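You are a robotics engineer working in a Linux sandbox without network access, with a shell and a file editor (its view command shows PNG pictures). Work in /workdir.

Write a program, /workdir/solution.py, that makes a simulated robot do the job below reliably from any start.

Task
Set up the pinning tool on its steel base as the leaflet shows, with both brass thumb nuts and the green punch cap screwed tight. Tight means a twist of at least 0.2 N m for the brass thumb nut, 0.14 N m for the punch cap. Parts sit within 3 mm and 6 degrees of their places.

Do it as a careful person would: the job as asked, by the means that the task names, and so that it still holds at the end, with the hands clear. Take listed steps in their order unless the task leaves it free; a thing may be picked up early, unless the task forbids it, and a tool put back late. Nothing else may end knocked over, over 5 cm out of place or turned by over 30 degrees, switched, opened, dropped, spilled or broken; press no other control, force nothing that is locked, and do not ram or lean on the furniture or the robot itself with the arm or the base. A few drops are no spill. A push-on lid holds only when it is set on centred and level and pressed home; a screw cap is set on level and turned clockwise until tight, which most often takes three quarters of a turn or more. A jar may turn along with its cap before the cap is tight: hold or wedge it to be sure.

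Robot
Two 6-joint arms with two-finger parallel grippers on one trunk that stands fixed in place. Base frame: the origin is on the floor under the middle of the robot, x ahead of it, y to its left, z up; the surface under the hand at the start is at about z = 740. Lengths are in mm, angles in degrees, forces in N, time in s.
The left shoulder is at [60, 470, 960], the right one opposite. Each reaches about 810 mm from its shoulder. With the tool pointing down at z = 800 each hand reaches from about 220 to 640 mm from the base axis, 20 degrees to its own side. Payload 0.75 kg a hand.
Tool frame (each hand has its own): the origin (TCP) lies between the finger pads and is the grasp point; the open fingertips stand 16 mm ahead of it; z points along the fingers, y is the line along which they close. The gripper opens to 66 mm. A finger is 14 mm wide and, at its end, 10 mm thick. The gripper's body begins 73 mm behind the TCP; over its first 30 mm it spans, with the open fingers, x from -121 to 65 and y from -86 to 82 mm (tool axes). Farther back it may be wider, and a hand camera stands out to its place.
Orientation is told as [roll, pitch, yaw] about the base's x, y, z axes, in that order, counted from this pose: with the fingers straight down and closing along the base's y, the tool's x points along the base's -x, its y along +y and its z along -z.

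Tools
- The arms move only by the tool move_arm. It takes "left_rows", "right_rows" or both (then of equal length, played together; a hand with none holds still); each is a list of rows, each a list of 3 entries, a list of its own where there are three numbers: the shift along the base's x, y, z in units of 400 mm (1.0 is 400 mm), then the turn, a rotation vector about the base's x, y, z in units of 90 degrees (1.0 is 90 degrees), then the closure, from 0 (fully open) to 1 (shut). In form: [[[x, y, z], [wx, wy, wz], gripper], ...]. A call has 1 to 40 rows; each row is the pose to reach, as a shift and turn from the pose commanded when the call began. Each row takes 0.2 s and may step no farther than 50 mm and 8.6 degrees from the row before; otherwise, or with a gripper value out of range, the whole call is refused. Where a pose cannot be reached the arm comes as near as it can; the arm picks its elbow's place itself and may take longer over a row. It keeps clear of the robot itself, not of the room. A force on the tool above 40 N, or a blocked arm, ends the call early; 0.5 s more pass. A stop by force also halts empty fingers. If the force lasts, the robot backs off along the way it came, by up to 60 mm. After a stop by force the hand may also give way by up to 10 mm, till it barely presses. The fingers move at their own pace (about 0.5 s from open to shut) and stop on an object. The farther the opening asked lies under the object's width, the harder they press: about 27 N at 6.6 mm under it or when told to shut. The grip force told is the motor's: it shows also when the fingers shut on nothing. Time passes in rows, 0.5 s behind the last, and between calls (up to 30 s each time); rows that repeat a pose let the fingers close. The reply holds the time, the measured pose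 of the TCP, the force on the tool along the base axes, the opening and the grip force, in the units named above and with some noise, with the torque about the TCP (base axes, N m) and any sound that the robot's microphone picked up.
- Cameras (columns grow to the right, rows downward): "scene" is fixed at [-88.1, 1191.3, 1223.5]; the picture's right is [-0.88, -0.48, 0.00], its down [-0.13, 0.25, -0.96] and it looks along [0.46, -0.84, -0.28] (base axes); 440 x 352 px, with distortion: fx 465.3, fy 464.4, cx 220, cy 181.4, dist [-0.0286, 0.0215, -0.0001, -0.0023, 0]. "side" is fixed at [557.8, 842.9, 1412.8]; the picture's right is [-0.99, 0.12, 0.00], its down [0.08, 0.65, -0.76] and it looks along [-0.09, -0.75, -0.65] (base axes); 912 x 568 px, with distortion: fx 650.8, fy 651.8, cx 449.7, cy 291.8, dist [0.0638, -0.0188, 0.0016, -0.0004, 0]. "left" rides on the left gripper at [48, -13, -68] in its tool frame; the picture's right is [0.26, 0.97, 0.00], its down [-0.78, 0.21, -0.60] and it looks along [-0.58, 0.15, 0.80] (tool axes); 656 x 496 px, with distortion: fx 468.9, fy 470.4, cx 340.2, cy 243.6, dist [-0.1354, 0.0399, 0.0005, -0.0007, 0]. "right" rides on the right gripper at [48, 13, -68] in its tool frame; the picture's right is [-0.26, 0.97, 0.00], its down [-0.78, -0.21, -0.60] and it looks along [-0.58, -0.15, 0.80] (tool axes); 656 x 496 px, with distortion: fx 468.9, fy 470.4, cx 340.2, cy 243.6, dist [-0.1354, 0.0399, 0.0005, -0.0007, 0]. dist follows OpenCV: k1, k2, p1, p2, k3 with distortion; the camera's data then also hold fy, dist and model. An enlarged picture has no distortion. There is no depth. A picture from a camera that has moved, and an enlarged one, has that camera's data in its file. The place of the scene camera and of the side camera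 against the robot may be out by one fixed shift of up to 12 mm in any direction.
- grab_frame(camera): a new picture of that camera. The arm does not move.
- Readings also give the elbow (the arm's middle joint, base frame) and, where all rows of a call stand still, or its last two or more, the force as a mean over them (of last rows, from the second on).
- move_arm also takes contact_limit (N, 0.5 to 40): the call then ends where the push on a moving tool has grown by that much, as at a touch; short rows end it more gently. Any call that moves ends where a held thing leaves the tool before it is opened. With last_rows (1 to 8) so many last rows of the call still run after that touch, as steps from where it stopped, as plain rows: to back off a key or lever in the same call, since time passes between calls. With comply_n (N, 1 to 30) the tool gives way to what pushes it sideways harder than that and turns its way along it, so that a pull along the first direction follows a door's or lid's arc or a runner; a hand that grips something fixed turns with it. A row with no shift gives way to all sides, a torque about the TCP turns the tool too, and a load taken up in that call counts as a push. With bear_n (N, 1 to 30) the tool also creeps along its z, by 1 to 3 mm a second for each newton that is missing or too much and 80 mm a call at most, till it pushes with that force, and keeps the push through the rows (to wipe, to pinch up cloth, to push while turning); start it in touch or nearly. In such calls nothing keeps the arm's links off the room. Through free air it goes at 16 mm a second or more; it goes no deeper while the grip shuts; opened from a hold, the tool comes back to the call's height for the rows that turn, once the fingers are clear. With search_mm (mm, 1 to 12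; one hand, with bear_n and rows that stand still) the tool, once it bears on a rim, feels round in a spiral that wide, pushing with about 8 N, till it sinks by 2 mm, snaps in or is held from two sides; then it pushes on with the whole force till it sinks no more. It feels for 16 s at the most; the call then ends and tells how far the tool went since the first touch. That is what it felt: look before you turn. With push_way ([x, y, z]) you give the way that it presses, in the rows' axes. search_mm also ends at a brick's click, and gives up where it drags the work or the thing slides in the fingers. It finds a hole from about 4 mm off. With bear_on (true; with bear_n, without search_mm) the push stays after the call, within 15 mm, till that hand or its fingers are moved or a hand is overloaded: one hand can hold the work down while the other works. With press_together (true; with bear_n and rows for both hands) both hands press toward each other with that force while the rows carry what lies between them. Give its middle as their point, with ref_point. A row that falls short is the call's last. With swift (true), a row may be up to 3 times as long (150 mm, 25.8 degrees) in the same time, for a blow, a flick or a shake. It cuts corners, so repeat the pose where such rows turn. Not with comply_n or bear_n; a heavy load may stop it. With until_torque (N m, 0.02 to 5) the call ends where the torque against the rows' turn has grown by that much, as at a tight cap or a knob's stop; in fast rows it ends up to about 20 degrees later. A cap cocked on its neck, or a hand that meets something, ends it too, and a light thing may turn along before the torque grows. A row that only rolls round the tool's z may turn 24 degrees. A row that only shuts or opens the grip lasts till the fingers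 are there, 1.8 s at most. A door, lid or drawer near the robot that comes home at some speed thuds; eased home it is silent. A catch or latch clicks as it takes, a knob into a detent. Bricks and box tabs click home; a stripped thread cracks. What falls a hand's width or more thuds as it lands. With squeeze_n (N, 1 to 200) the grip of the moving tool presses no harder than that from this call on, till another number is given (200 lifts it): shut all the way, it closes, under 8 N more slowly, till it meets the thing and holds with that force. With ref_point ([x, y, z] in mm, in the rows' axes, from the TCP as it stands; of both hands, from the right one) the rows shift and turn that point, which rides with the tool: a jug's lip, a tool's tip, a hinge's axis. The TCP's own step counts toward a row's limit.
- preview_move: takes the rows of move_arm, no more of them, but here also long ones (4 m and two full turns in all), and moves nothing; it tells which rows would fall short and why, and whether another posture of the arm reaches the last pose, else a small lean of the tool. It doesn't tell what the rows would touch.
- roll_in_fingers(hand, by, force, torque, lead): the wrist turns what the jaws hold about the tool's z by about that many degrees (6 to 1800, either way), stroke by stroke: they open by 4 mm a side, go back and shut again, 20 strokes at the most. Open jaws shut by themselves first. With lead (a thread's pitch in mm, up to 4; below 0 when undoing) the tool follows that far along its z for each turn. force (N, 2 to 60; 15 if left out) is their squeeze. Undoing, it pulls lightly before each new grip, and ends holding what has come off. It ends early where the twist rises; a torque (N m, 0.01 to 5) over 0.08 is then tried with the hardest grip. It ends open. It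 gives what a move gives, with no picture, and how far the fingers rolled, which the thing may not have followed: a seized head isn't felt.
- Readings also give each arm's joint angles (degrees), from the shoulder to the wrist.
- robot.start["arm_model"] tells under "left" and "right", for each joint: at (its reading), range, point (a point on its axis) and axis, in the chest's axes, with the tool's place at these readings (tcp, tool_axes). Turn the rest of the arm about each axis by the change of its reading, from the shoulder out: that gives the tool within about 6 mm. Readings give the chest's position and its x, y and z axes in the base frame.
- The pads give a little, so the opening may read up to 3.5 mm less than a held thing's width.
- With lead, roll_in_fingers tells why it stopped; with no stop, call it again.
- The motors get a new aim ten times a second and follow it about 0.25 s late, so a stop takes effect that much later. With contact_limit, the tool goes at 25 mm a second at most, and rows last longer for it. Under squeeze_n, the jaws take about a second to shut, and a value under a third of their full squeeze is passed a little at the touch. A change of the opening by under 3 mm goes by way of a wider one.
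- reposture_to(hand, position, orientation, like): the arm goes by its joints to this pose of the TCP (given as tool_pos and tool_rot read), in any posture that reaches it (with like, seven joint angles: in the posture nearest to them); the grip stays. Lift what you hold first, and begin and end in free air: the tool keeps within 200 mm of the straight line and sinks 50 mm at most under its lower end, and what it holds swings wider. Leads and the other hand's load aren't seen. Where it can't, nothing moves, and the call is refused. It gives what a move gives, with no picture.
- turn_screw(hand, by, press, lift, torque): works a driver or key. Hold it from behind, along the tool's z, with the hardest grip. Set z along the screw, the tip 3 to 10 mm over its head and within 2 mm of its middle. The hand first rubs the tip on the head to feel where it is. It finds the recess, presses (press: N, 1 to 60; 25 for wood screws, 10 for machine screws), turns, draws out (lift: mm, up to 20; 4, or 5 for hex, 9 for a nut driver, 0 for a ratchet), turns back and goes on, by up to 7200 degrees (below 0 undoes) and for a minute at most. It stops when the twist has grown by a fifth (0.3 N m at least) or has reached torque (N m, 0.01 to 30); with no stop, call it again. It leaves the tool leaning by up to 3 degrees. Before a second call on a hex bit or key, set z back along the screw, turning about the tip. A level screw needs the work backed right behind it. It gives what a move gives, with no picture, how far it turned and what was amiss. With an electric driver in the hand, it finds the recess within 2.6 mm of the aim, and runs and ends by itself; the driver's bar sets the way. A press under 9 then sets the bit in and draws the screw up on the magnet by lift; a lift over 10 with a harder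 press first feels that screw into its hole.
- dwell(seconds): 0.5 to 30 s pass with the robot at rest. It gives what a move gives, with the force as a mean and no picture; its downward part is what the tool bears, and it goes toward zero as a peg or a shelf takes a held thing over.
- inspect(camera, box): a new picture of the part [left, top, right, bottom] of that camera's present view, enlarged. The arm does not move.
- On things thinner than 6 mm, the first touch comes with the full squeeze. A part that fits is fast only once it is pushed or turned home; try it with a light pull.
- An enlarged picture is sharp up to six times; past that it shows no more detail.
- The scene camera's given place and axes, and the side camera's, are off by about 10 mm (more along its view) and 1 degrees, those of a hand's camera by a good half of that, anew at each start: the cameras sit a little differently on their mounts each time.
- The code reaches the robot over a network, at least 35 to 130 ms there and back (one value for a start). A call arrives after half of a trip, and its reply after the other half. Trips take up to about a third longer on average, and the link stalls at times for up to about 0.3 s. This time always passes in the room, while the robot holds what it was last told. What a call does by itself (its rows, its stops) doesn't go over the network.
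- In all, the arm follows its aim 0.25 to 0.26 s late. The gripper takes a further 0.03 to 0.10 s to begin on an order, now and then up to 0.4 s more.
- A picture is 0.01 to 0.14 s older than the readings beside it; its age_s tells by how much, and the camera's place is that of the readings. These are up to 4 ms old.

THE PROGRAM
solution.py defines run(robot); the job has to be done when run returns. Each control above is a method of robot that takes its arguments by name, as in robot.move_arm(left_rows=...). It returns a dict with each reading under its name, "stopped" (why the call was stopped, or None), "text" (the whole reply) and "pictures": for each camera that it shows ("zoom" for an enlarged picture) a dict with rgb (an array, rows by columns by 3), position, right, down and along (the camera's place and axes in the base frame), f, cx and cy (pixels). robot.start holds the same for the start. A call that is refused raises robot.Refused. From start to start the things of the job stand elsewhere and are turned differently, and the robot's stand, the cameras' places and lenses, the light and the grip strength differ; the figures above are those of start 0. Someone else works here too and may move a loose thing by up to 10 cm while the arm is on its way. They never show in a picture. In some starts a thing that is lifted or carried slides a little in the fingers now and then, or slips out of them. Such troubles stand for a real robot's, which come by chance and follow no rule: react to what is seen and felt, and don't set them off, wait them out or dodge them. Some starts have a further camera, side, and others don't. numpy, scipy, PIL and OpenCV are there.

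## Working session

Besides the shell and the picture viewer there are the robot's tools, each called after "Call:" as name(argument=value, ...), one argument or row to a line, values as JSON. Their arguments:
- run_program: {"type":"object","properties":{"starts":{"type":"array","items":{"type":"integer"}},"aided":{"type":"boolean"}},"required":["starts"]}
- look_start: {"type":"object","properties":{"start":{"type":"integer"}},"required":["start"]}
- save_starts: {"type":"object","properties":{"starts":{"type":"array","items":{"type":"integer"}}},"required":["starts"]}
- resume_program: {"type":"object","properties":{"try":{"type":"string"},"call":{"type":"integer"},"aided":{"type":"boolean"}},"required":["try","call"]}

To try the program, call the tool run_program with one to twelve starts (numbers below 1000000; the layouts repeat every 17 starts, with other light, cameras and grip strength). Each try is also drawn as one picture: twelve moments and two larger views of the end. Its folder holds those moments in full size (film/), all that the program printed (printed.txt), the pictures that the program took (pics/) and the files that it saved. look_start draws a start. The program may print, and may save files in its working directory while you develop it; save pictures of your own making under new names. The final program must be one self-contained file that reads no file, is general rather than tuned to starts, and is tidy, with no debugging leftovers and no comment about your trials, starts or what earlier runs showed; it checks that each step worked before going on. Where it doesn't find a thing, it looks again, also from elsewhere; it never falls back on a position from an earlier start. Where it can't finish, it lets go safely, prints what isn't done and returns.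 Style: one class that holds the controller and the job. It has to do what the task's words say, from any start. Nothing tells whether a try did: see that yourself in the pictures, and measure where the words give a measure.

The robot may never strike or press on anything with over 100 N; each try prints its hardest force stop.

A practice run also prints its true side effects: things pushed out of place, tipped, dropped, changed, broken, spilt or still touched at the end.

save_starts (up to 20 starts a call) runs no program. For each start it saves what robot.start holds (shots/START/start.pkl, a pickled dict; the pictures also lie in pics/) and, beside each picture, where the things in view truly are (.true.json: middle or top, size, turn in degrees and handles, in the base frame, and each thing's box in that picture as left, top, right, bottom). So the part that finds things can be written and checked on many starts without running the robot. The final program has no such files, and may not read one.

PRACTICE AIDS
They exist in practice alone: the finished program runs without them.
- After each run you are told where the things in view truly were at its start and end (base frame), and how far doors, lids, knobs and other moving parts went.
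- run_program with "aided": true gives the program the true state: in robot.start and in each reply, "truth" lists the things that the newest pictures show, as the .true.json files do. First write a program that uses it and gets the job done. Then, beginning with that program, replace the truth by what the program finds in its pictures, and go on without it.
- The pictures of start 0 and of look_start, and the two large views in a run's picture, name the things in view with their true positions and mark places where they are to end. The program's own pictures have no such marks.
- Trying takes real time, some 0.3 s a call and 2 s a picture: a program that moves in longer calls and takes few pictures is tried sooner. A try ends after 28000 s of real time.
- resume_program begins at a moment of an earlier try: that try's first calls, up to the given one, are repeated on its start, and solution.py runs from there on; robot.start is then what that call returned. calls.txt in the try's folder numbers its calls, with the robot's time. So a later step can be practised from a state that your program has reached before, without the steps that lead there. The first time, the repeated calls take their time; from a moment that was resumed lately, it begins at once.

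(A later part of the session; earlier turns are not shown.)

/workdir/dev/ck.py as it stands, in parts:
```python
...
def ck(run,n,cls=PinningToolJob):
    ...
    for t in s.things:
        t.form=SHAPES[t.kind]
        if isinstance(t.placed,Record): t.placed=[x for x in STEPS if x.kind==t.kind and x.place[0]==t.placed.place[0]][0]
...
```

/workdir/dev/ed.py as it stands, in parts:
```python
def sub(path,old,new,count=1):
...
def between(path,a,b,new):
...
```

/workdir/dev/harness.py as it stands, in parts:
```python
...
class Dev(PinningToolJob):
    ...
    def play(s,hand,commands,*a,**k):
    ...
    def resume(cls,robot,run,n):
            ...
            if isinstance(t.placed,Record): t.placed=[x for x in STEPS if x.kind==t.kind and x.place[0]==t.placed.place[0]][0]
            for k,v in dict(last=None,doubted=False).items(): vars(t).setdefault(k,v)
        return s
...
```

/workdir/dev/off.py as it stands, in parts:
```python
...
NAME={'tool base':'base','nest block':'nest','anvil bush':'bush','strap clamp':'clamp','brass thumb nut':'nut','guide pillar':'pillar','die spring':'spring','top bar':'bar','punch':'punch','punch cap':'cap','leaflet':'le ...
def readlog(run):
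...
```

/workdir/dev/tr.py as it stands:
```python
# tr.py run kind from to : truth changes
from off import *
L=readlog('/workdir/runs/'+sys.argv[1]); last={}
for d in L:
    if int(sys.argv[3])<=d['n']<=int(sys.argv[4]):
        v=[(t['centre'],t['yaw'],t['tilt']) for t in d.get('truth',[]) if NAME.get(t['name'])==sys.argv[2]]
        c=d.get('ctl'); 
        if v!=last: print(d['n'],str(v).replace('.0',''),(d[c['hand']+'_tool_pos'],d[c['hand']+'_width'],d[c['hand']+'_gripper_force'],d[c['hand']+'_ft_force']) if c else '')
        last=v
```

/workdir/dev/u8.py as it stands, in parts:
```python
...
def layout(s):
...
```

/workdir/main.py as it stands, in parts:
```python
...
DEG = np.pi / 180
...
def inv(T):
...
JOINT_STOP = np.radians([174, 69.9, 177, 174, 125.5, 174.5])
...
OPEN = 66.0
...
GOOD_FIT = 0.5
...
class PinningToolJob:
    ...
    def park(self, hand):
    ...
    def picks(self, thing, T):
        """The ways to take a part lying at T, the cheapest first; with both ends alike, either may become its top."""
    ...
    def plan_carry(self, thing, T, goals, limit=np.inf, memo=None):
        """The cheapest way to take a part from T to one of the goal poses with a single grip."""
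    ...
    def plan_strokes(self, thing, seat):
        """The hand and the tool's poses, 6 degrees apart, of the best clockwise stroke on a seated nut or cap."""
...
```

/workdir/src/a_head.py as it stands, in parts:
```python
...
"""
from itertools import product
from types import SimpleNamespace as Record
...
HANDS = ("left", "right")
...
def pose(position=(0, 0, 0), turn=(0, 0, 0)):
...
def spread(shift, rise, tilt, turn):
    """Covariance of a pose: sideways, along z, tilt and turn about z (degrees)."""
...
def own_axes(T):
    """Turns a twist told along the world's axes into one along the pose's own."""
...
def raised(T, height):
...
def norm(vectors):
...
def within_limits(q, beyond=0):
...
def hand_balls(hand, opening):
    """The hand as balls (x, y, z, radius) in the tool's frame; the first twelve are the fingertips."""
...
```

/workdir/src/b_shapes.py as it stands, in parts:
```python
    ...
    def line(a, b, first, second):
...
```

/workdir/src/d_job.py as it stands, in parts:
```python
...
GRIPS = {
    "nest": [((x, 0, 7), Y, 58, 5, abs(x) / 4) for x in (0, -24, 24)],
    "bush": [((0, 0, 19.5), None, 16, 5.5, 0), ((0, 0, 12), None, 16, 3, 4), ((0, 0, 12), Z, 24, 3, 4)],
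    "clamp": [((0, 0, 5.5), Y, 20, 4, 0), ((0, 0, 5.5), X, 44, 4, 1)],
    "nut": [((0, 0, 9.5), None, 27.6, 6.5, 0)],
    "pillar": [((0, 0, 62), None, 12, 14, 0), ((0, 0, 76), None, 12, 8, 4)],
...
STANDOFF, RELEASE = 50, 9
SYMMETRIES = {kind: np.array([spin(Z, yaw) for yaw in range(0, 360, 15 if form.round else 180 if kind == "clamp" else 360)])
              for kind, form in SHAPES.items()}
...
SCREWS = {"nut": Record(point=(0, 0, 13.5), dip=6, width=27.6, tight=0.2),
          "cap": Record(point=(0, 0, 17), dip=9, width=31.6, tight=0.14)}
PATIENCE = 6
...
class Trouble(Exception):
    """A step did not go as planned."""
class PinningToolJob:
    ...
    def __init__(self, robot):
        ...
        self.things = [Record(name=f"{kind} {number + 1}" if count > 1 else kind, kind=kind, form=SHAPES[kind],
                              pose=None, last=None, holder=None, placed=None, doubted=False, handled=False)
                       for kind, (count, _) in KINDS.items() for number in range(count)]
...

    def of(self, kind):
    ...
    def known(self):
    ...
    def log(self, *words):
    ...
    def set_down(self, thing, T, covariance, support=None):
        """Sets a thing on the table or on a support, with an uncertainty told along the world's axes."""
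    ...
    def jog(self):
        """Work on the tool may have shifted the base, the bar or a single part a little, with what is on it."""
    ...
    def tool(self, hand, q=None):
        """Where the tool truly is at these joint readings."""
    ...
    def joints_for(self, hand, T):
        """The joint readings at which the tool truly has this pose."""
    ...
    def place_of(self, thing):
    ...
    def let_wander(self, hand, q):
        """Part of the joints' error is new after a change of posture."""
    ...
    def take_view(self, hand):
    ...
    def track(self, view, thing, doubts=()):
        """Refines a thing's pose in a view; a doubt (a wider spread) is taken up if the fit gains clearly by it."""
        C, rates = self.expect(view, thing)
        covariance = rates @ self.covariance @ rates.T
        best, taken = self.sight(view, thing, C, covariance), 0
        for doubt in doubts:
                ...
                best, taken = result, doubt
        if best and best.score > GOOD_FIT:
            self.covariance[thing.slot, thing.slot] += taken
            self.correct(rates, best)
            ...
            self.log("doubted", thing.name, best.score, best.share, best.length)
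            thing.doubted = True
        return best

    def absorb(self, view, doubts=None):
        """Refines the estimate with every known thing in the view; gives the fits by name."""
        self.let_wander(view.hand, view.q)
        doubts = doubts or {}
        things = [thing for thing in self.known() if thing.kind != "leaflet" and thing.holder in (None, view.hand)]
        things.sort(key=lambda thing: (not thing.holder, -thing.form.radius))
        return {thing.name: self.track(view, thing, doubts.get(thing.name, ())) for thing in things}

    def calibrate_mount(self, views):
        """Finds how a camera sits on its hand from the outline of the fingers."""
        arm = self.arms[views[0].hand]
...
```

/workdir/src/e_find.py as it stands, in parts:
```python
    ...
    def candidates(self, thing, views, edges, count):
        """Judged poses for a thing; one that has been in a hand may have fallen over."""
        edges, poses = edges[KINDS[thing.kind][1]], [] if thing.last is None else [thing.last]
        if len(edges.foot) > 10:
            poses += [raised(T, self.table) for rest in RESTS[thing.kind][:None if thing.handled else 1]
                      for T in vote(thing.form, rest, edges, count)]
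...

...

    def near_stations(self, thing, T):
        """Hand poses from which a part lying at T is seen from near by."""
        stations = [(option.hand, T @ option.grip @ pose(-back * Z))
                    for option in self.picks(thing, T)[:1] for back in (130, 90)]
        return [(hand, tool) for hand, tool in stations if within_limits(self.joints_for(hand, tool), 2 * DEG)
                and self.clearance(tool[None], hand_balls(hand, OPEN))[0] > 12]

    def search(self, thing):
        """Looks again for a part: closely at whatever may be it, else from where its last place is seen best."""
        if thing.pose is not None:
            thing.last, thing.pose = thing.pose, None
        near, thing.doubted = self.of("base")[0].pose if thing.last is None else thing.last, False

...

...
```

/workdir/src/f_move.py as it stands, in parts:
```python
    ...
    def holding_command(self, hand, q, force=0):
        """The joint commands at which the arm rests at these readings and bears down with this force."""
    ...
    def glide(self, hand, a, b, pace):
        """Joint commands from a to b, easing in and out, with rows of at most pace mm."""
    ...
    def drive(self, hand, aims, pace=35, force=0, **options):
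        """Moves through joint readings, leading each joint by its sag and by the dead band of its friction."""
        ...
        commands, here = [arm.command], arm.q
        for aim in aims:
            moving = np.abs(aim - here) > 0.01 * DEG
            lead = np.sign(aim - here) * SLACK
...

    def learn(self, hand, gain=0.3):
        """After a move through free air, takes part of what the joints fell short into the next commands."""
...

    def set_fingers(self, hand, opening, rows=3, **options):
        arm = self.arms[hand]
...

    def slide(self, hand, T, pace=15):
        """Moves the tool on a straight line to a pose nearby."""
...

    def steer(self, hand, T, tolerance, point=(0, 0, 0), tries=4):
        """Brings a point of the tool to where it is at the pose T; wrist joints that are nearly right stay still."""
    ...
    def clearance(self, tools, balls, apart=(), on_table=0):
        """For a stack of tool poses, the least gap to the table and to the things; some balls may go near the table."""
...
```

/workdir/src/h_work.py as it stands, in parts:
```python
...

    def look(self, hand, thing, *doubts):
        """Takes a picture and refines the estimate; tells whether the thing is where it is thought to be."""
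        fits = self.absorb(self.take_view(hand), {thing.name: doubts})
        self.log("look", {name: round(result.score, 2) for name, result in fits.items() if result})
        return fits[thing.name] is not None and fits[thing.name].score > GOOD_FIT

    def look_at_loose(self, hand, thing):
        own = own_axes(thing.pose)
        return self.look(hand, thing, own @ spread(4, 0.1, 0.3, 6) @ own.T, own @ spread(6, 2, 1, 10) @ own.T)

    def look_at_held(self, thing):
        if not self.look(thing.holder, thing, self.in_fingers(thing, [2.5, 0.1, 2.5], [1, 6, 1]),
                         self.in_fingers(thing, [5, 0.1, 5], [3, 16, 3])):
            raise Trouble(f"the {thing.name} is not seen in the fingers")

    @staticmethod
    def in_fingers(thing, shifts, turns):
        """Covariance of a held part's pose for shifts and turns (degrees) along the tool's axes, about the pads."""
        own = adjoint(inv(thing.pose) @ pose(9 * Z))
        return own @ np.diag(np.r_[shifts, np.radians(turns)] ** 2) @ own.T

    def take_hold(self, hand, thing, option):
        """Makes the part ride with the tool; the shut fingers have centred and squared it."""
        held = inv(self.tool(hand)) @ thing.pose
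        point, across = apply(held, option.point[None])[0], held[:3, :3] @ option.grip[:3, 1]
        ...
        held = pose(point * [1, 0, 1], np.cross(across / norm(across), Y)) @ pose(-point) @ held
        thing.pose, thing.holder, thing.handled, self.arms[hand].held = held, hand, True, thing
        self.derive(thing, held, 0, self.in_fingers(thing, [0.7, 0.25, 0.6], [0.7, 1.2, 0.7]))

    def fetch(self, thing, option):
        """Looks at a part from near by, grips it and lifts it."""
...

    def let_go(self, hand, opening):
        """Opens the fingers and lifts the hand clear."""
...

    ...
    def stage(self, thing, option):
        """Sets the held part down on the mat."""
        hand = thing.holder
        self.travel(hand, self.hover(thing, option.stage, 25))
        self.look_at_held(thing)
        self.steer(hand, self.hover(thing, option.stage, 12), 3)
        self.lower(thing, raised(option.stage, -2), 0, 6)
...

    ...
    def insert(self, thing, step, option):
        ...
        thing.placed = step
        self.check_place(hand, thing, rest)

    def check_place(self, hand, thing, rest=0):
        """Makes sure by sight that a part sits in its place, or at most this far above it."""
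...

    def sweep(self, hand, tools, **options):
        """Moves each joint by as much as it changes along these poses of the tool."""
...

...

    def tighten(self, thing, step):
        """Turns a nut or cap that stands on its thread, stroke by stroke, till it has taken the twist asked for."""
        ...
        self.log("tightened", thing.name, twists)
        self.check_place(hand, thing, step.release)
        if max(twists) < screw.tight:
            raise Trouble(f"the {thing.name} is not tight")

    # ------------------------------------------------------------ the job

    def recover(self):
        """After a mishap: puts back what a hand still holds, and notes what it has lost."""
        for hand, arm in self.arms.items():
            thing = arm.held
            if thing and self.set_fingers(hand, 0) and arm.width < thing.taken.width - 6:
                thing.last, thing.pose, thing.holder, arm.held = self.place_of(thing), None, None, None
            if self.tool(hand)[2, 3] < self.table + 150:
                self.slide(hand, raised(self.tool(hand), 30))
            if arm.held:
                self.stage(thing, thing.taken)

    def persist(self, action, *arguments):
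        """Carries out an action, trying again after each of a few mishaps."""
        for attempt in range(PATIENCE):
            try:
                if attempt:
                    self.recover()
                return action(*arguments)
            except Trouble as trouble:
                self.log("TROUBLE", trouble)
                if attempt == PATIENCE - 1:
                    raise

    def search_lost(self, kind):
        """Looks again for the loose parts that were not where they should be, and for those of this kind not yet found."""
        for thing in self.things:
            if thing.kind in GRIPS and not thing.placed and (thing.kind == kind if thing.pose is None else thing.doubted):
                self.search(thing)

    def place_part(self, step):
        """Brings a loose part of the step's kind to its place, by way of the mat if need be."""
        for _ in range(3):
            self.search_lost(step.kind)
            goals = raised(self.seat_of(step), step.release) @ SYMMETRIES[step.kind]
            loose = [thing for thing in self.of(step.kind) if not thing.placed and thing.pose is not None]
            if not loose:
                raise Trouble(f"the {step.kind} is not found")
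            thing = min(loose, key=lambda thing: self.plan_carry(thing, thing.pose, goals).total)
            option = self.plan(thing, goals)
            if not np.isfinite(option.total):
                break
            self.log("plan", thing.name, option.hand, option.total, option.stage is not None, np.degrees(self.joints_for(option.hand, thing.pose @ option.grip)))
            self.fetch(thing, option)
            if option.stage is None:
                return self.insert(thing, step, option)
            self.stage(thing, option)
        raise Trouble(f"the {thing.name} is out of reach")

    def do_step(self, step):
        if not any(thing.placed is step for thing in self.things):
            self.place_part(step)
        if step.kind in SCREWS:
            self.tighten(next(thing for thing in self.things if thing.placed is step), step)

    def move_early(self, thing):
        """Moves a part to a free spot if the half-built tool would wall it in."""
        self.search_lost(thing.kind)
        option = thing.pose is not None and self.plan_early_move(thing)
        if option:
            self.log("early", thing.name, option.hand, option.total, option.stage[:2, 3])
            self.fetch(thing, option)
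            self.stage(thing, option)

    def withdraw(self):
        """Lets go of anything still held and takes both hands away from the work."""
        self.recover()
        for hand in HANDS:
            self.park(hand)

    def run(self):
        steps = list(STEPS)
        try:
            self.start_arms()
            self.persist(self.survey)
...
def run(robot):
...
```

```bash
cd /workdir/dev; python3 tr.py 020_start1 bar 0 200 | grep -v '\[\]' | cut -c1-160; python3 tr.py 020_start2 cap 0 500 | grep -v ' \[\] ' | cut -c1-160; python3 - <<'E'
from off import *
from u8 import layout
for s in range(8):
    L=readlog(f'/workdir/runs/020_start{s}'); init=[(k,np.array(t['centre'])) for k,t in layout(s)]
    first={}
    heldk=set()
    for d in L:
        c=d.get('ctl')
        if c and c['held']: heldk.add(c['held'].split()[0])
        for t in d.get('truth',[]):
            k=NAME.get(t['name']); p=np.array(t['centre'])
            if k and k not in heldk and k not in first and min([norm(p-q) for kk,q in init if kk==k] or [0])>12: first[k]=(d['n'],p,d.get('t'))
    print(s,first)
E
```

```text
0 [([568, -119, 752], -90, 0)] 
0 [([522, -44, 757], 44, 0)] 
81 [([522, -44, 758], 44, 0)] ([521.7, -43.3, 759.5], 29.9, 33.2, [-2.9, -3.1, 0.1])
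82 [([524, -44, 781], 44, 0)] ([523.8, -42.8, 782.7], 29.9, 32.6, [2.7, 3.1, -1.1])
83 [([420, -144, 781], 59, 0)] ([419.7, -142.9, 783.3], 29.9, 32.8, [1.4, 1.1, -0.1])
85 [([420, -144, 770], 59, 1)] ([419.9, -142.6, 772.1], 29.9, 33.0, [-0.6, -0.2, 1.0])
86 [([420, -142, 763], 59, 1)] ([419.9, -141.6, 765.5], 29.9, 32.6, [-2.1, -2.1, -0.1])
87 [([420, -142, 758], 60, 1)] ([419.7, -140.9, 759.8], 29.9, 33.1, [-0.4, -1.0, 3.8])
89 [([420, -142, 757], 60, 0)] ([419.3, -141.1, 759.8], 45.7, 0.1, [0.0, -0.7, -0.2])
0 {}
1 {}
2 {}
3 {}
4 {}
5 {}
6 {}
7 {}
```

```bash
cd /workdir/dev; python3 - <<'E'
from ed import *
# --- moving
sub('f_move.py','''        for aim in aims:
            moving''','''        for aim in np.clip(aims, -JOINT_STOP, JOINT_STOP):
            moving''')
between('f_move.py','    def set_fingers(','    def slide(','''    def set_fingers(self, hand, opening, rows=3):
        """Opens or shuts the fingers, with the arm leaning neither way."""
        arm = self.arms[hand]
        arm.closure = np.clip(1 - opening / OPEN, 0, 1)
        command = np.r_[self.holding_command(hand, arm.q)[:3], arm.command[3:]]
        self.play(hand, self.glide(hand, arm.command, command, 20) + [command] * (rows - 1))
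        return arm.width

''')
# --- seeing
sub('d_job.py','''        if best and best.score > GOOD_FIT:
            self.covariance[thing.slot, thing.slot] += taken''','''        thing.seen = best and best.score > GOOD_FIT
        if thing.seen:
            self.covariance[thing.slot, thing.slot] += taken''')
sub('d_job.py','''            thing.doubted = True
        return best
''','''            thing.doubted = True
        thing.score = best and round(best.score, 2)  # DEV
''')
sub('d_job.py','''        """Refines a thing's pose in a view; a doubt (a wider spread) is taken up if the fit gains clearly by it."""''','''        """Refines a thing's pose in a view; a doubt (a wider spread) is taken up if the fit gains clearly by it.

        Notes whether the thing was seen: None if the view could not show it.
        """''')
between('d_job.py','    def absorb(','    def calibrate_mount','''    def absorb(self, view, doubts=None):
        """Refines the estimate with every known thing in the view; doubts are given by name."""
        self.let_wander(view.hand, view.q)
        for thing in sorted(self.known(), key=lambda thing: (not thing.holder, -thing.form.radius)):
            thing.seen = None
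            thing.score = None  # DEV
            if thing.kind != "leaflet" and thing.holder in (None, view.hand):
                self.track(view, thing, (doubts or {}).get(thing.name, ()))

''')
sub('d_job.py','doubted=False, handled=False)','seen=None, doubted=False, handled=False)')
# --- search
between('e_find.py','    def near_stations(','    def search(','''    def near_stations(self, thing, T):
        """Hand poses from which a part lying at T is seen from near by."""
        options = self.picks(thing, T)[:1] if thing.kind in GRIPS else []
        stations = [(option.hand, T @ option.flip @ option.grip @ pose(-back * Z))
                    for option in options for back in (130, 90)]
        return [(hand, tool) for hand, tool in stations if within_limits(self.joints_for(hand, tool), 2 * DEG)
                and self.clearance(tool[None], hand_balls(hand, OPEN))[0] > 12]

''')
between('h_work.py','    def look(self','    @staticmethod','''    def look(self, hand, thing, *doubts):
        """Takes a picture and refines the estimate; tells whether the thing is where it is thought to be."""
        self.absorb(self.take_view(hand), {thing.name: doubts})
        self.log("look", {other.name: other.score for other in self.known() if other.score is not None})
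        return thing.seen

    def look_at_loose(self, hand, thing):
        own = own_axes(thing.pose)
        return self.look(hand, thing, own @ spread(4, 0.1, 0.3, 6) @ own.T, own @ spread(6, 2, 2, 14) @ own.T)

    def look_at_held(self, thing):
        return self.look(thing.holder, thing, self.in_fingers(thing, [2.5, 0.1, 2.5], [1, 6, 1]),
                         self.in_fingers(thing, [5, 0.1, 5], [3, 16, 3]))

    def look_at_work(self, thing):
        """Makes sure that the held part is in the fingers and that the base has stayed in its place."""
        base = self.of("base")[0]
        if not self.look_at_held(thing):
            raise Trouble(f"the {thing.name} is not seen in the fingers")
        if base.seen is not None and not any(other.seen for other in self.things if other.placed or other is base):
            base.doubted = True
            raise Trouble("the base is not where it was")

''')
between('h_work.py','    def fetch(','    def let_go(','''    def close_on(self, hand, thing, T, width, tolerance):
        """Brings the open fingers round a part and shuts them."""
        opening = self.arms[hand].width
        self.slide(hand, T)
        self.learn(hand)
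        self.steer(hand, T, tolerance, 10 * Z)
        gripped = self.set_fingers(hand, 0, rows=5)
        self.log("gripped", thing.name, gripped, width)
        if not -4.5 < gripped - width < 2:
            self.let_go(hand, opening)
            raise Trouble(f"the fingers did not close on the {thing.name}")

    def approach(self, thing, option):
        """Looks at a part from near by and grips it."""
        hand = option.hand
        self.travel(hand, thing.pose @ option.grip @ pose(-STANDOFF * Z), option.opening)
        for near in (False, True):
            if near:
                T = thing.pose @ option.grip @ pose(-16 * Z)
                self.slide(hand, T)
                self.learn(hand)
                self.steer(hand, T, 2, 10 * Z)
            if not self.look_at_loose(hand, thing):
                thing.doubted = True
                raise Trouble(f"the {thing.name} is not where it was")
        self.close_on(hand, thing, thing.pose @ option.grip, option.width, 1.2)

    def fetch(self, thing, option):
        """Grips a part and lifts it."""
        hand = option.hand
        self.set_down(thing, thing.pose @ option.flip, spread(0, 0, 0, 0), thing)
        self.approach(thing, option)
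        thing.taken = Record(**{**vars(option), "stage": thing.pose})
        self.take_hold(hand, thing, option)
        self.slide(hand, raised(self.tool(hand), 34 if thing.kind == "pillar" else 24), pace=10)
        self.learn(hand)

''')
sub('h_work.py','''        hand = thing.holder
        self.look_at_held(thing)
        for height''','''        hand = thing.holder
        self.look_at_work(thing)
        for height''')
sub('h_work.py','''        self.look_at_held(thing)
        seat =''','''        self.look_at_work(thing)
        seat =''')
between('h_work.py','    def tighten(','    # ------------------------------------------------------------ the job','''    def reach_for_screw(self, thing, step, height, end=0):
        """Takes a hand over a nut or cap, at the start or the end of a stroke; gives the hand and the stroke."""
        plan = self.plan_strokes(thing, self.seat_of(step))
        if not np.isfinite(plan.cost):
            raise Trouble(f"the {thing.name} cannot be turned from any side")
        self.travel(plan.hand, raised(self.seat_of(step), height + 25) @ plan.grips[end],
                    SCREWS[thing.kind].width + RELEASE)
        self.look(plan.hand, thing, spread(0.5, 3, 2, 4))
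        return plan.hand, plan.grips

    def tighten(self, thing, step):
        """Turns a nut or cap that stands on its thread, stroke by stroke, till it has taken the twist asked for."""
        screw, support = SCREWS[thing.kind], self.of(step.support)[0]
        height = np.clip(self.misplacement(thing, step)[1], 0, 10)
        hand, grips = self.reach_for_screw(thing, step, height)
        frictions, twists, snug = [0.07], [0], False
        for stroke in range(650 // len(grips)):
            heights = np.linspace(height, max(height - len(grips) / 30, 0), len(grips))
            tools = np.array([raised(self.seat_of(step), z) @ grip for z, grip in zip(heights, grips)])
            self.close_on(hand, thing, tools[0], screw.width, 2.2)
            before = inv(self.seat_of(step)) @ self.tool(hand) @ inv(grips[0])  # DEV
            if snug:
                friction = np.median(frictions)
                twists.append(self.wring(hand, tools, 1.4 * screw.tight + friction) - friction)
                snug = twists[-1] > 0.5 * screw.tight
            else:
                reply = self.sweep(hand, tools, until_torque=0.8 * screw.tight)
                snug = bool(reply["stopped"])
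                frictions += [] if snug else [self.twist_felt(hand, reply)]
            self.log("stroke", stroke, height, before[:3, 3], frictions[-1], twists)
            self.set_fingers(hand, screw.width + RELEASE, rows=2)
            if max(twists) > 1.3 * screw.tight or sum(twist > 0.5 * screw.tight for twist in twists) > 3:
                break
            height, done = heights[-1], norm(self.joints_for(hand, tools) - self.arms[hand].q).argmin()
            self.drive(hand, self.joints_for(hand, raised(self.seat_of(step), height + 8) @ grips[done::-1]))
            self.learn(hand)
            if stroke % 5 == 4:
                self.jog()
                self.set_down(thing, raised(self.seat_of(step), height), spread(0.4, 2, 0.7, 2), support)
                self.look(hand, thing, spread(0.5, 3, 2, 4))
                self.log("progress", self.misplacement(thing, step))
        self.let_go(hand, screw.width + RELEASE)
        self.set_down(thing, self.seat_of(step), spread(0.4, 1, 0.7, 2), support)
        self.log("tightened", thing.name, twists)
        self.check_place(hand, thing, step.release)
        if max(twists) < screw.tight:
            raise Trouble(f"the {thing.name} is not tight")
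        return hand

    def check_clamp(self, hand, nut):
        """If the clamp under a tight nut has swung, slackens the nut and turns the clamp back into line."""
        clamp = min(self.of("clamp"), key=lambda clamp: norm(clamp.pose[:3, 3] - nut.pose[:3, 3]))
        self.look(hand, clamp, spread(0.4, 0.2, 0.5, 5), spread(0.4, 0.2, 0.5, 15))
        self.log("clamp", clamp.seen, self.misplacement(clamp, clamp.placed))
        if self.misplacement(clamp, clamp.placed)[2] < 4:
            return
        hand, grips = self.reach_for_screw(nut, nut.placed, 0, -1)
        tools, width = self.seat_of(nut.placed) @ grips[::-1], SCREWS["nut"].width
        self.close_on(hand, nut, tools[0], width, 2.2)
        self.sweep(hand, tools)
        self.let_go(hand, width + RELEASE)
        for option in [option for option in self.picks(clamp, clamp.pose) if option.axis is X][:1]:
            self.approach(clamp, option)
            seat = min(self.seat_of(clamp.placed) @ SYMMETRIES["clamp"], key=lambda T: norm(T[:3, 0] - clamp.pose[:3, 0]))
            self.sweep(option.hand, np.array([clamp.pose, seat]) @ option.grip)
            self.let_go(option.hand, option.opening)
            self.set_down(clamp, seat, spread(0.5, 0.3, 0.5, 3), self.of("base")[0])
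        raise Trouble(f"the {clamp.name} had swung")

''')
between('h_work.py','    def recover(','    def persist(','''    def recover(self):
        """After a mishap: notes what a hand has lost, and puts back what it still holds."""
        for hand, arm in self.arms.items():
            thing = arm.held
            if thing and self.set_fingers(hand, 0) < thing.taken.width - 6:
                thing.last, thing.pose, thing.holder, arm.held = self.place_of(thing), None, None, None
            if self.tool(hand)[2, 3] < self.table + 150:
                self.slide(hand, raised(self.tool(hand), 30))
            if arm.held:
                self.stage(thing, thing.taken)

''')
between('h_work.py','    def search_lost(','    def move_early(','''    def search_lost(self, kind):
        """Looks again for the things that were not where they should be, and for those of this kind not yet found."""
        base = self.of("base")[0]
        if base.doubted:
            riders = [(thing, inv(base.pose) @ thing.pose) for thing in self.things if thing.placed]
            self.search(base)
            if base.pose is None:
                base.pose, base.doubted = base.last, True
                raise Trouble("the base is not found")
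            for thing, place in riders:
                self.set_down(thing, base.pose @ place, spread(0.3, 0.3, 0.5, 1), base)
        for thing in self.things:
            if thing.kind in GRIPS and not thing.placed and (thing.kind == kind if thing.pose is None else thing.doubted):
                self.search(thing)

    def place_part(self, step):
        """Brings a loose part of the step's kind to its place, by way of the mat if need be."""
        for _ in range(5):
            self.search_lost(step.kind)
            goals = raised(self.seat_of(step), step.release) @ SYMMETRIES[step.kind]
            loose = [thing for thing in self.of(step.kind) if not thing.placed and thing.pose is not None]
            if not loose:
                raise Trouble(f"the {step.kind} is not found")
            for thing in loose:
                if self.sits(thing, step):
                    thing.placed = step
                    return
            thing = min(loose, key=lambda thing: self.plan_carry(thing, thing.pose, goals).total)
            option = self.plan(thing, goals)
            if not np.isfinite(option.total):
                break
            self.log("plan", thing.name, option.hand, option.total, option.stage is not None, np.degrees(self.joints_for(option.hand, thing.pose @ option.flip @ option.grip)))
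            self.fetch(thing, option)
            if option.stage is None:
                return self.insert(thing, step, option)
            self.stage(thing, option)
        raise Trouble(f"the {thing.name} is out of reach")

    def do_step(self, step):
        if not any(thing.placed is step for thing in self.things):
            self.place_part(step)
        thing = next(thing for thing in self.things if thing.placed is step)
        if step.kind in SCREWS:
            hand = self.tighten(thing, step)
            if step.kind == "nut":
                self.check_clamp(hand, thing)

''')
between('h_work.py','    def check_place(','    def sweep(','''    def sits(self, thing, step):
        """Whether a part is in its place; a nut or cap may still stand on the top of its thread."""
        aside, above, degrees = self.misplacement(thing, step)
        return aside < 3 and degrees < 5.5 and -3 < above < 2.8 + step.release * (step.kind in SCREWS)

    def check_place(self, hand, thing):
        """Makes sure by sight that a part sits in its place."""
        self.jog()
        seen = self.look(hand, thing, spread(0.5, 6, 2, 4), spread(4, 6, 12, 10))
        self.log("placed", thing.name, seen, *self.misplacement(thing, thing.placed))
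        if not seen or not self.sits(thing, thing.placed):
            thing.placed, thing.doubted = None, not seen
            raise Trouble(f"the {thing.name} does not sit in its place")

''')
sub('h_work.py','self.check_place(hand, thing, rest)','self.check_place(hand, thing)')
sub('h_work.py','''        self.check_place(hand, thing, step.release)
        if max(twists) < screw.tight:''','''        self.check_place(hand, thing)
        if max(twists) < screw.tight or self.misplacement(thing, step)[1] > 2.8:''')
E
sed -i 's/for k,v in dict(last=None,doubted=False).items()/for k,v in dict(last=None,doubted=False,handled=True,seen=None,score=None).items()/' harness.py; sed -i 's/^        t.form=SHAPES\[t.kind\]$/        t.form=SHAPES[t.kind]; vars(t).setdefault("handled",False)/' ck.py; python3 build.py; cd ..; python3 dev/attrs.py | grep -v top
```

```text
undefined methods: set()
unused: ['__init__']
long lines [254, 550, 768, 894, 998, 1225, 1330, 1333, 1501, 1682, 1725, 1744] 1796
```

```bash
cd /workdir/dev; python3 - <<'E'
from ed import *
sub('h_work.py','''thing.pose, thing.holder, thing.handled, self.arms[hand].held = held, hand, True, thing''','''thing.pose, thing.holder, self.arms[hand].held = held, hand, thing''')
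sub('d_job.py','handled=False','lost=False')
sub('e_find.py','None if thing.handled else 1','None if thing.lost else 1')
sub('e_find.py','one that has been in a hand may have fallen over','one that has got lost may have fallen over')
sub('e_find.py','''            thing.last, thing.pose = thing.pose, None
''','''            thing.last, thing.pose, thing.lost = thing.pose, None, True
''')
sub('h_work.py','''                thing.last, thing.pose, thing.holder, arm.held = self.place_of(thing), None, None, None
''','''                thing.last, thing.lost = self.place_of(thing), True
                thing.pose = thing.holder = arm.held = None
''')
between('h_work.py','    def withdraw(','    def run(','''    def withdraw(self):
        """Sets down anything still held, if need be just where it is, and takes both hands away from the work."""
        for hand, arm in self.arms.items():
            if arm.held:
                self.lower(arm.held, pose([*self.place_of(arm.held)[:2, 3], self.table]), 0, 8)
                self.let_go(hand, arm.held.taken.opening)
        for hand in HANDS:
            self.park(hand)

''')
sub('h_work.py','''    def persist(self, action, *arguments):
        """Carries out an action, trying again after each of a few mishaps."""
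        for attempt in range(PATIENCE):
            try:
                if attempt:
                    self.recover()
                return action(*arguments)
            except Trouble as trouble:
                self.log("TROUBLE", trouble)
                if attempt == PATIENCE - 1:
                    raise
''','''    def persist(self, action, *arguments):
        """Carries out an action, trying again after each of a few mishaps."""
        for attempt in range(PATIENCE):
            try:
                return action(*arguments)
            except Trouble as trouble:
                self.log("TROUBLE", trouble)
                for _ in range(3):
                    with suppress(Trouble):
                        self.recover()
                        break
                if attempt == PATIENCE - 1 or any(arm.held for arm in self.arms.values()):
                    raise
''')
sub('a_head.py','from itertools','from contextlib import suppress\nfrom itertools')
E
sed -i 's/handled=True/lost=False/' harness.py; sed -i 's/"handled"/"lost"/' ck.py; python3 build.py; cd ..; cp dev/fresh.py solution.py
```

```text
(no output)
```

Call:
run_program(
  starts=[8,10,11,12,13,14,15,16],
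  aided=true,
)

```text
start 8: the program ran to its end; ended at 1062 s after 476 calls; force stops 0; side effects: none; picture: runs/021_start8/film.png
truly, at the start (base frame, mm): tool base middle [386.0, 78.0, 768.0], turned -18.0 degrees; nest block middle [339.0, -87.0, 746.0], turned 57.0 degrees; anvil bush middle [379.0, 206.0, 752.0], turned 51.0 degrees; strap clamp middle [526.0, 61.0, 744.0], turned -180.0 degrees; guide pillar middle [526.0, 368.0, 788.0], turned -90.0 degrees; die spring middle [410.0, 345.0, 760.0], turned -32.0 degrees; strap clamp middle [380.0, -189.0, 744.0], turned -124.0 degrees; guide pillar middle [526.0, 252.0, 788.0], turned -90.0 degrees; die spring middle [463.0, 336.0, 760.0], turned 147.0 degrees; top bar middle [496.0, -184.0, 752.0], turned -108.0 degrees; punch middle [337.0, 337.0, 746.0], turned -82.0 degrees; brass thumb nut middle [307.0, 195.0, 747.0], turned -157.0 degrees; brass thumb nut middle [438.0, 226.0, 747.0], turned -74.0 degrees; punch cap middle [378.0, 268.0, 757.0], turned 179.0 degrees; yellow plug middle [305.0, -309.0, 746.0], turned 0.0 degrees; blue plug middle [340.0, -321.0, 746.0], turned 0.0 degrees
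truly, at the end (base frame, mm): tool base middle [385.0, 81.0, 768.0], turned -19.0 degrees; nest block middle [384.0, 78.0, 766.0], turned -19.0 degrees; anvil bush middle [389.0, 94.0, 772.0], turned 49.0 degrees; strap clamp middle [325.0, 78.0, 776.0], turned 161.0 degrees; guide pillar middle [328.0, 123.0, 787.0], turned -169.0 degrees; die spring middle [410.0, 345.0, 760.0], turned -32.0 degrees; strap clamp middle [431.0, 42.0, 776.0], turned -18.0 degrees; guide pillar middle [526.0, 252.0, 788.0], turned -79.0 degrees; die spring middle [463.0, 336.0, 760.0], turned 147.0 degrees; top bar middle [496.0, -184.0, 752.0], turned -108.0 degrees; punch middle [337.0, 337.0, 746.0], turned -82.0 degrees; brass thumb nut middle [431.0, 42.0, 788.0], turned 178.0 degrees; brass thumb nut middle [325.0, 78.0, 788.0], turned -99.0 degrees; punch cap middle [378.0, 268.0, 757.0], turned 179.0 degrees; jack board middle [235.0, 735.0, 748.0], turned -98.0 degrees; red plug middle [375.0, -333.0, 746.0], turned 0.0 degrees
Stopped: the pillar 1 is out of reach. Not done: pillar, spring, spring, bar, punch, cap.

start 10: the program ran to its end; ended at 1397 s after 686 calls; force stops 0; side effects: none; picture: runs/021_start10/film.png
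truly, at the start (base frame, mm): tool base middle [367.0, 96.0, 768.0], turned -100.0 degrees; nest block middle [437.0, -180.0, 746.0], turned -75.0 degrees; anvil bush middle [515.0, 262.0, 752.0], turned 161.0 degrees; strap clamp middle [357.0, -240.0, 744.0], turned -116.0 degrees; guide pillar middle [576.0, 318.0, 788.0], turned -90.0 degrees; die spring middle [520.0, 393.0, 760.0], turned -169.0 degrees; strap clamp middle [391.0, -85.0, 744.0], turned -1.0 degrees; guide pillar middle [576.0, 202.0, 788.0], turned -90.0 degrees; die spring middle [466.0, 131.0, 760.0], turned -145.0 degrees; top bar middle [532.0, -42.0, 752.0], turned 84.0 degrees; punch middle [454.0, 273.0, 746.0], turned 90.0 degrees; brass thumb nut middle [541.0, 106.0, 747.0], turned -120.0 degrees; brass thumb nut middle [488.0, 203.0, 747.0], turned 175.0 degrees; punch cap middle [343.0, 347.0, 757.0], turned 14.0 degrees; yellow plug middle [355.0, -359.0, 746.0], turned 0.0 degrees; blue plug middle [390.0, -371.0, 746.0], turned 0.0 degrees
truly, at the end (base frame, mm): tool base middle [366.0, 98.0, 768.0], turned -101.0 degrees; nest block middle [363.0, 99.0, 766.0], turned -100.0 degrees; anvil bush middle [380.0, 96.0, 772.0], turned 121.0 degrees; strap clamp middle [355.0, 157.0, 776.0], turned 79.0 degrees; guide pillar middle [401.0, 161.0, 788.0], turned -89.0 degrees; die spring middle [401.0, 161.0, 780.0], turned -164.0 degrees; strap clamp middle [334.0, 48.0, 776.0], turned 80.0 degrees; guide pillar middle [374.0, 28.0, 788.0], turned -97.0 degrees; die spring middle [374.0, 27.0, 780.0], turned 176.0 degrees; top bar middle [388.0, 94.0, 812.0], turned -102.0 degrees; punch middle [380.0, 96.0, 812.0], turned -61.0 degrees; brass thumb nut middle [334.0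, 47.0, 788.0], turned 107.0 degrees; brass thumb nut middle [355.0, 157.0, 788.0], turned 67.0 degrees; punch cap middle [380.0, 96.0, 832.0], turned -24.0 degrees; jack board middle [285.0, 685.0, 748.0], turned -98.0 degrees; yellow plug middle [355.0, -359.0, 746.0], turned 0.0 degrees
truly, parts that move: brown mailer right inner wall turns from 90 (shut) to 0 (open) degrees: 0 at the start, 0 to 0 on the way, 0 at the end

start 11: the program ran to its end; ended at 1017 s after 454 calls; force stops 0; side effects: none; picture: runs/021_start11/film.png
truly, at the start (base frame, mm): tool base middle [385.0, 136.0, 768.0], turned -78.0 degrees; nest block middle [413.0, -121.0, 746.0], turned -125.0 degrees; anvil bush middle [359.0, 293.0, 752.0], turned 13.0 degrees; strap clamp middle [357.0, -13.0, 744.0], turned 48.0 degrees; guide pillar middle [526.0, 368.0, 788.0], turned -90.0 degrees; die spring middle [293.0, 310.0, 760.0], turned 66.0 degrees; strap clamp middle [440.0, -2.0, 744.0], turned -150.0 degrees; guide pillar middle [526.0, 252.0, 788.0], turned -90.0 degrees; die spring middle [432.0, 416.0, 760.0], turned 37.0 degrees; top bar middle [568.0, -237.0, 752.0], turned 6.0 degrees; punch middle [277.0, 161.0, 746.0], turned -27.0 degrees; brass thumb nut middle [591.0, 398.0, 747.0], turned -161.0 degrees; brass thumb nut middle [659.0, -141.0, 747.0], turned 6.0 degrees; punch cap middle [428.0, 350.0, 757.0], turned 74.0 degrees; white plug middle [412.0, -309.0, 746.0], turned -180.0 degrees; blue plug middle [340.0, -321.0, 746.0], turned 0.0 degrees
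truly, at the end (base frame, mm): tool base middle [385.0, 136.0, 768.0], turned -78.0 degrees; nest block middle [319.0, -65.0, 751.0], turned -90.0 degrees; anvil bush middle [359.0, 293.0, 752.0], turned 13.0 degrees; strap clamp middle [357.0, -13.0, 744.0], turned 48.0 degrees; guide pillar middle [526.0, 368.0, 788.0], turned -90.0 degrees; die spring middle [293.0, 310.0, 760.0], turned 66.0 degrees; strap clamp middle [440.0, -2.0, 744.0], turned -150.0 degrees; guide pillar middle [526.0, 252.0, 788.0], turned -90.0 degrees; die spring middle [432.0, 416.0, 760.0], turned 37.0 degrees; top bar middle [568.0, -237.0, 752.0], turned 6.0 degrees; punch middle [277.0, 161.0, 746.0], turned -27.0 degrees; brass thumb nut middle [591.0, 398.0, 747.0], turned -161.0 degrees; brass thumb nut middle [659.0, -141.0, 747.0], turned 6.0 degrees; punch cap middle [428.0, 350.0, 757.0], turned 74.0 degrees; jack board middle [235.0, 735.0, 748.0], turned -98.0 degrees; red plug middle [375.0, -333.0, 746.0], turned 0.0 degrees
Stopped: the nest is not found. Not done: nest, bush, clamp, clamp, nut, nut, pillar, pillar, spring, spring, bar, punch, cap.

start 12: the program ran to its end; ended at 1326 s after 672 calls; force stops 0; side effects: none; picture: runs/021_start12/film.png
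truly, at the start (base frame, mm): tool base middle [376.0, 272.0, 768.0], turned 169.0 degrees; nest block middle [302.0, 80.0, 746.0], turned 79.0 degrees; anvil bush middle [399.0, 513.0, 752.0], turned -140.0 degrees; strap clamp middle [405.0, -173.0, 744.0], turned 146.0 degrees; guide pillar middle [526.0, 418.0, 788.0], turned -90.0 degrees; die spring middle [446.0, 446.0, 760.0], turned -84.0 degrees; strap clamp middle [558.0, -137.0, 744.0], turned 10.0 degrees; guide pillar middle [526.0, 302.0, 788.0], turned -90.0 degrees; die spring middle [412.0, 45.0, 760.0], turned 100.0 degrees; top bar middle [504.0, -3.0, 752.0], turned 82.0 degrees; punch middle [424.0, 392.0, 746.0], turned 95.0 degrees; brass thumb nut middle [405.0, 103.0, 747.0], turned 55.0 degrees; brass thumb nut middle [413.0, -93.0, 747.0], turned 116.0 degrees; punch cap middle [372.0, 172.0, 757.0], turned 87.0 degrees; yellow plug middle [305.0, -259.0, 746.0], turned 0.0 degrees; blue plug middle [340.0, -271.0, 746.0], turned 0.0 degrees
truly, at the end (base frame, mm): tool base middle [375.0, 275.0, 768.0], turned 170.0 degrees; nest block middle [376.0, 277.0, 766.0], turned 170.0 degrees; anvil bush middle [373.0, 261.0, 772.0], turned 179.0 degrees; strap clamp middle [324.0, 306.0, 776.0], turned -11.0 degrees; guide pillar middle [304.0, 265.0, 788.0], turned -177.0 degrees; die spring middle [304.0, 264.0, 780.0], turned -95.0 degrees; strap clamp middle [433.0, 287.0, 776.0], turned 170.0 degrees; guide pillar middle [438.0, 241.0, 788.0], turned -146.0 degrees; die spring middle [438.0, 241.0, 780.0], turned 100.0 degrees; top bar middle [372.0, 253.0, 812.0], turned 170.0 degrees; punch middle [373.0, 261.0, 812.0], turned -179.0 degrees; brass thumb nut middle [434.0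, 286.0, 788.0], turned 26.0 degrees; brass thumb nut middle [324.0, 306.0, 788.0], turned -48.0 degrees; punch cap middle [372.0, 172.0, 757.0], turned 87.0 degrees; red plug middle [375.0, -283.0, 746.0], turned 0.0 degrees; blue plug middle [340.0, -271.0, 746.0], turned 0.0 degrees
Stopped: the fingers did not close on the punch. Not done: punch, cap.

start 13: the program ran to its end; ended at 1412 s after 722 calls; force stops 0; side effects: none; picture: runs/021_start13/film.png
truly, at the start (base frame, mm): tool base middle [406.0, 29.0, 768.0], turned -94.0 degrees; nest block middle [342.0, -271.0, 746.0], turned 147.0 degrees; anvil bush middle [548.0, -20.0, 752.0], turned -52.0 degrees; strap clamp middle [381.0, -123.0, 744.0], turned -112.0 degrees; guide pillar middle [526.0, 268.0, 788.0], turned -90.0 degrees; die spring middle [462.0, 174.0, 760.0], turned -9.0 degrees; strap clamp middle [622.0, -238.0, 744.0], turned -7.0 degrees; guide pillar middle [526.0, 152.0, 788.0], turned -90.0 degrees; die spring middle [554.0, 37.0, 760.0], turned 89.0 degrees; top bar middle [504.0, -184.0, 752.0], turned 101.0 degrees; punch middle [374.0, 259.0, 746.0], turned -170.0 degrees; brass thumb nut middle [303.0, 34.0, 747.0], turned 93.0 degrees; brass thumb nut middle [368.0, 188.0, 747.0], turned -155.0 degrees; punch cap middle [454.0, 260.0, 757.0], turned -33.0 degrees; yellow plug middle [305.0, -409.0, 746.0], turned 0.0 degrees; white plug middle [412.0, -409.0, 746.0], turned -180.0 degrees
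truly, at the end (base frame, mm): tool base middle [404.0, 29.0, 768.0], turned -95.0 degrees; nest block middle [401.0, 29.0, 766.0], turned -95.0 degrees; anvil bush middle [418.0, 27.0, 772.0], turned -44.0 degrees; strap clamp middle [378.0, -25.0, 776.0], turned -94.0 degrees; guide pillar middle [432.0, 95.0, 788.0], turned -83.0 degrees; die spring middle [432.0, 95.0, 780.0], turned -54.0 degrees; strap clamp middle [387.0, 87.0, 776.0], turned 85.0 degrees; guide pillar middle [420.0, -40.0, 788.0], turned -107.0 degrees; die spring middle [420.0, -40.0, 780.0], turned 90.0 degrees; top bar middle [426.0, 28.0, 812.0], turned -96.0 degrees; punch middle [418.0, 29.0, 812.0], turned 148.0 degrees; brass thumb nut middle [378.0, -25.0, 788.0], turned 95.0 degrees; brass thumb nut middle [386.0, 86.0, 788.0], turned 80.0 degrees; punch cap middle [418.0, 29.0, 832.0], turned -52.0 degrees; jack board middle [235.0, 635.0, 748.0], turned -98.0 degrees; blue plug middle [340.0, -421.0, 746.0], turned 0.0 degrees
truly, parts that move: brown mailer right inner wall turns from 90 (shut) to 0 (open) degrees: 0 at the start, 0 to 0 on the way, 0 at the end

start 14: the program ran to its end; ended at 1253 s after 568 calls; force stops 0; side effects: none; picture: runs/021_start14/film.png
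truly, at the start (base frame, mm): tool base middle [433.0, -40.0, 768.0], turned -100.0 degrees; nest block middle [584.0, -3.0, 746.0], turned -8.0 degrees; anvil bush middle [493.0, 101.0, 752.0], turned 145.0 degrees; strap clamp middle [335.0, -191.0, 744.0], turned -93.0 degrees; guide pillar middle [576.0, 268.0, 788.0], turned -90.0 degrees; die spring middle [430.0, 287.0, 760.0], turned 144.0 degrees; strap clamp middle [408.0, -228.0, 744.0], turned 109.0 degrees; guide pillar middle [576.0, 152.0, 788.0], turned -90.0 degrees; die spring middle [358.0, 97.0, 760.0], turned 21.0 degrees; top bar middle [583.0, -295.0, 752.0], turned 103.0 degrees; punch middle [378.0, 183.0, 746.0], turned 97.0 degrees; brass thumb nut middle [542.0, 71.0, 747.0], turned 9.0 degrees; brass thumb nut middle [596.0, -86.0, 747.0], turned -79.0 degrees; punch cap middle [477.0, 182.0, 757.0], turned 127.0 degrees; blue plug middle [390.0, -421.0, 746.0], turned 0.0 degrees; yellow plug middle [355.0, -409.0, 746.0], turned 0.0 degrees
truly, at the end (base frame, mm): tool base middle [430.0, -41.0, 768.0], turned -101.0 degrees; nest block middle [428.0, -41.0, 766.0], turned -101.0 degrees; anvil bush middle [445.0, -44.0, 772.0], turned 135.0 degrees; strap clamp middle [419.0, 18.0, 776.0], turned -101.0 degrees; guide pillar middle [465.0, 22.0, 787.0], turned -100.0 degrees; die spring middle [430.0, 287.0, 760.0], turned 144.0 degrees; strap clamp middle [399.0, -92.0, 776.0], turned 80.0 degrees; guide pillar middle [550.0, 50.0, 782.0], turned -97.0 degrees; die spring middle [358.0, 97.0, 760.0], turned 21.0 degrees; top bar middle [583.0, -295.0, 752.0], turned 103.0 degrees; punch middle [378.0, 183.0, 746.0], turned 97.0 degrees; brass thumb nut middle [419.0, 18.0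, 788.0], turned -69.0 degrees; brass thumb nut middle [398.0, -92.0, 788.0], turned -95.0 degrees; punch cap middle [477.0, 182.0, 757.0], turned 127.0 degrees; yellow plug middle [355.0, -409.0, 746.0], turned 0.0 degrees; blue plug middle [390.0, -421.0, 746.0], turned 0.0 degrees
truly, parts that move: brown mailer right inner wall turns from 90 (shut) to 0 (open) degrees: 0 at the start, 0 to 0 on the way, 0 at the end
Stopped: the pillar 1 is out of reach. Not done: pillar, spring, spring, bar, punch, cap.

start 15: the program ran to its end; ended at 1348 s after 661 calls; force stops 0; side effects: none; picture: runs/021_start15/film.png
truly, at the start (base frame, mm): tool base middle [327.0, 57.0, 768.0], turned 88.0 degrees; nest block middle [343.0, -188.0, 746.0], turned -148.0 degrees; anvil bush middle [619.0, 322.0, 752.0], turned -135.0 degrees; strap clamp middle [500.0, -2.0, 744.0], turned 157.0 degrees; guide pillar middle [526.0, 268.0, 788.0], turned -90.0 degrees; die spring middle [370.0, 308.0, 760.0], turned -127.0 degrees; strap clamp middle [489.0, -99.0, 744.0], turned -152.0 degrees; guide pillar middle [526.0, 152.0, 788.0], turned -90.0 degrees; die spring middle [586.0, 238.0, 760.0], turned 96.0 degrees; top bar middle [549.0, -292.0, 752.0], turned -2.0 degrees; punch middle [555.0, 68.0, 746.0], turned 96.0 degrees; brass thumb nut middle [446.0, 64.0, 747.0], turned -145.0 degrees; brass thumb nut middle [390.0, 198.0, 747.0], turned -100.0 degrees; punch cap middle [444.0, 220.0, 757.0], turned 11.0 degrees; yellow plug middle [305.0, -409.0, 746.0], turned 0.0 degrees; white plug middle [412.0, -409.0, 746.0], turned -180.0 degrees
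truly, at the end (base frame, mm): tool base middle [325.0, 61.0, 768.0], turned 88.0 degrees; nest block middle [328.0, 61.0, 766.0], turned 89.0 degrees; anvil bush middle [312.0, 61.0, 772.0], turned 178.0 degrees; strap clamp middle [349.0, 116.0, 776.0], turned 88.0 degrees; guide pillar middle [300.0, -6.0, 788.0], turned -82.0 degrees; die spring middle [301.0, -6.0, 780.0], turned 126.0 degrees; strap clamp middle [346.0, 4.0, 776.0], turned -92.0 degrees; guide pillar middle [307.0, 130.0, 788.0], turned -80.0 degrees; die spring middle [307.0, 130.0, 780.0], turned 79.0 degrees; top bar middle [304.0, 62.0, 812.0], turned 87.0 degrees; punch middle [312.0, 61.0, 812.0], turned -53.0 degrees; brass thumb nut middle [346.0, 4.0, 788.0], turned 175.0 degrees; brass thumb nut middle [349.0, 116.0, 788.0], turned 77.0 degrees; punch cap middle [312.0, 62.0, 832.0], turned -8.0 degrees; jack board middle [235.0, 635.0, 748.0], turned -98.0 degrees; blue plug middle [340.0, -421.0, 746.0], turned 0.0 degrees
truly, parts that move: brown mailer right inner wall turns from 90 (shut) to 0 (open) degrees: 0 at the start, 0 to 0 on the way, 0 at the end

start 16: the program ran to its end; ended at 1301 s after 607 calls; force stops 0; side effects: none; picture: runs/021_start16/film.png
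truly, at the start (base frame, mm): tool base middle [379.0, 28.0, 768.0], turned -83.0 degrees; nest block middle [329.0, -197.0, 746.0], turned 84.0 degrees; anvil bush middle [526.0, 444.0, 752.0], turned 58.0 degrees; strap clamp middle [476.0, 161.0, 744.0], turned -110.0 degrees; guide pillar middle [526.0, 368.0, 788.0], turned -90.0 degrees; die spring middle [389.0, 175.0, 760.0], turned -35.0 degrees; strap clamp middle [397.0, -127.0, 744.0], turned -119.0 degrees; guide pillar middle [526.0, 252.0, 788.0], turned -90.0 degrees; die spring middle [547.0, 116.0, 760.0], turned 18.0 degrees; top bar middle [280.0, 37.0, 752.0], turned 95.0 degrees; punch middle [557.0, 179.0, 746.0], turned -16.0 degrees; brass thumb nut middle [441.0, 397.0, 747.0], turned -49.0 degrees; brass thumb nut middle [491.0, 47.0, 747.0], turned 20.0 degrees; punch cap middle [324.0, 320.0, 757.0], turned 142.0 degrees; yellow plug middle [305.0, -309.0, 746.0], turned 0.0 degrees; blue plug middle [340.0, -321.0, 746.0], turned 0.0 degrees
truly, at the end (base frame, mm): tool base middle [378.0, 28.0, 768.0], turned -83.0 degrees; nest block middle [375.0, 28.0, 766.0], turned -84.0 degrees; anvil bush middle [392.0, 30.0, 772.0], turned 34.0 degrees; strap clamp middle [349.0, 82.0, 776.0], turned -84.0 degrees; guide pillar middle [393.0, 99.0, 788.0], turned -74.0 degrees; die spring middle [392.0, 99.0, 780.0], turned -100.0 degrees; strap clamp middle [363.0, -30.0, 776.0], turned -83.0 degrees; guide pillar middle [406.0, -36.0, 788.0], turned -117.0 degrees; die spring middle [406.0, -36.0, 780.0], turned 24.0 degrees; top bar middle [399.0, 31.0, 812.0], turned -85.0 degrees; punch middle [391.0, 31.0, 812.0], turned 105.0 degrees; brass thumb nut middle [349.0, 82.0, 788.0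], turned 146.0 degrees; brass thumb nut middle [362.0, -30.0, 788.0], turned -84.0 degrees; punch cap middle [391.0, 31.0, 832.0], turned 116.0 degrees; jack board middle [235.0, 735.0, 748.0], turned -98.0 degrees; red plug middle [375.0, -333.0, 746.0], turned 0.0 degrees
```

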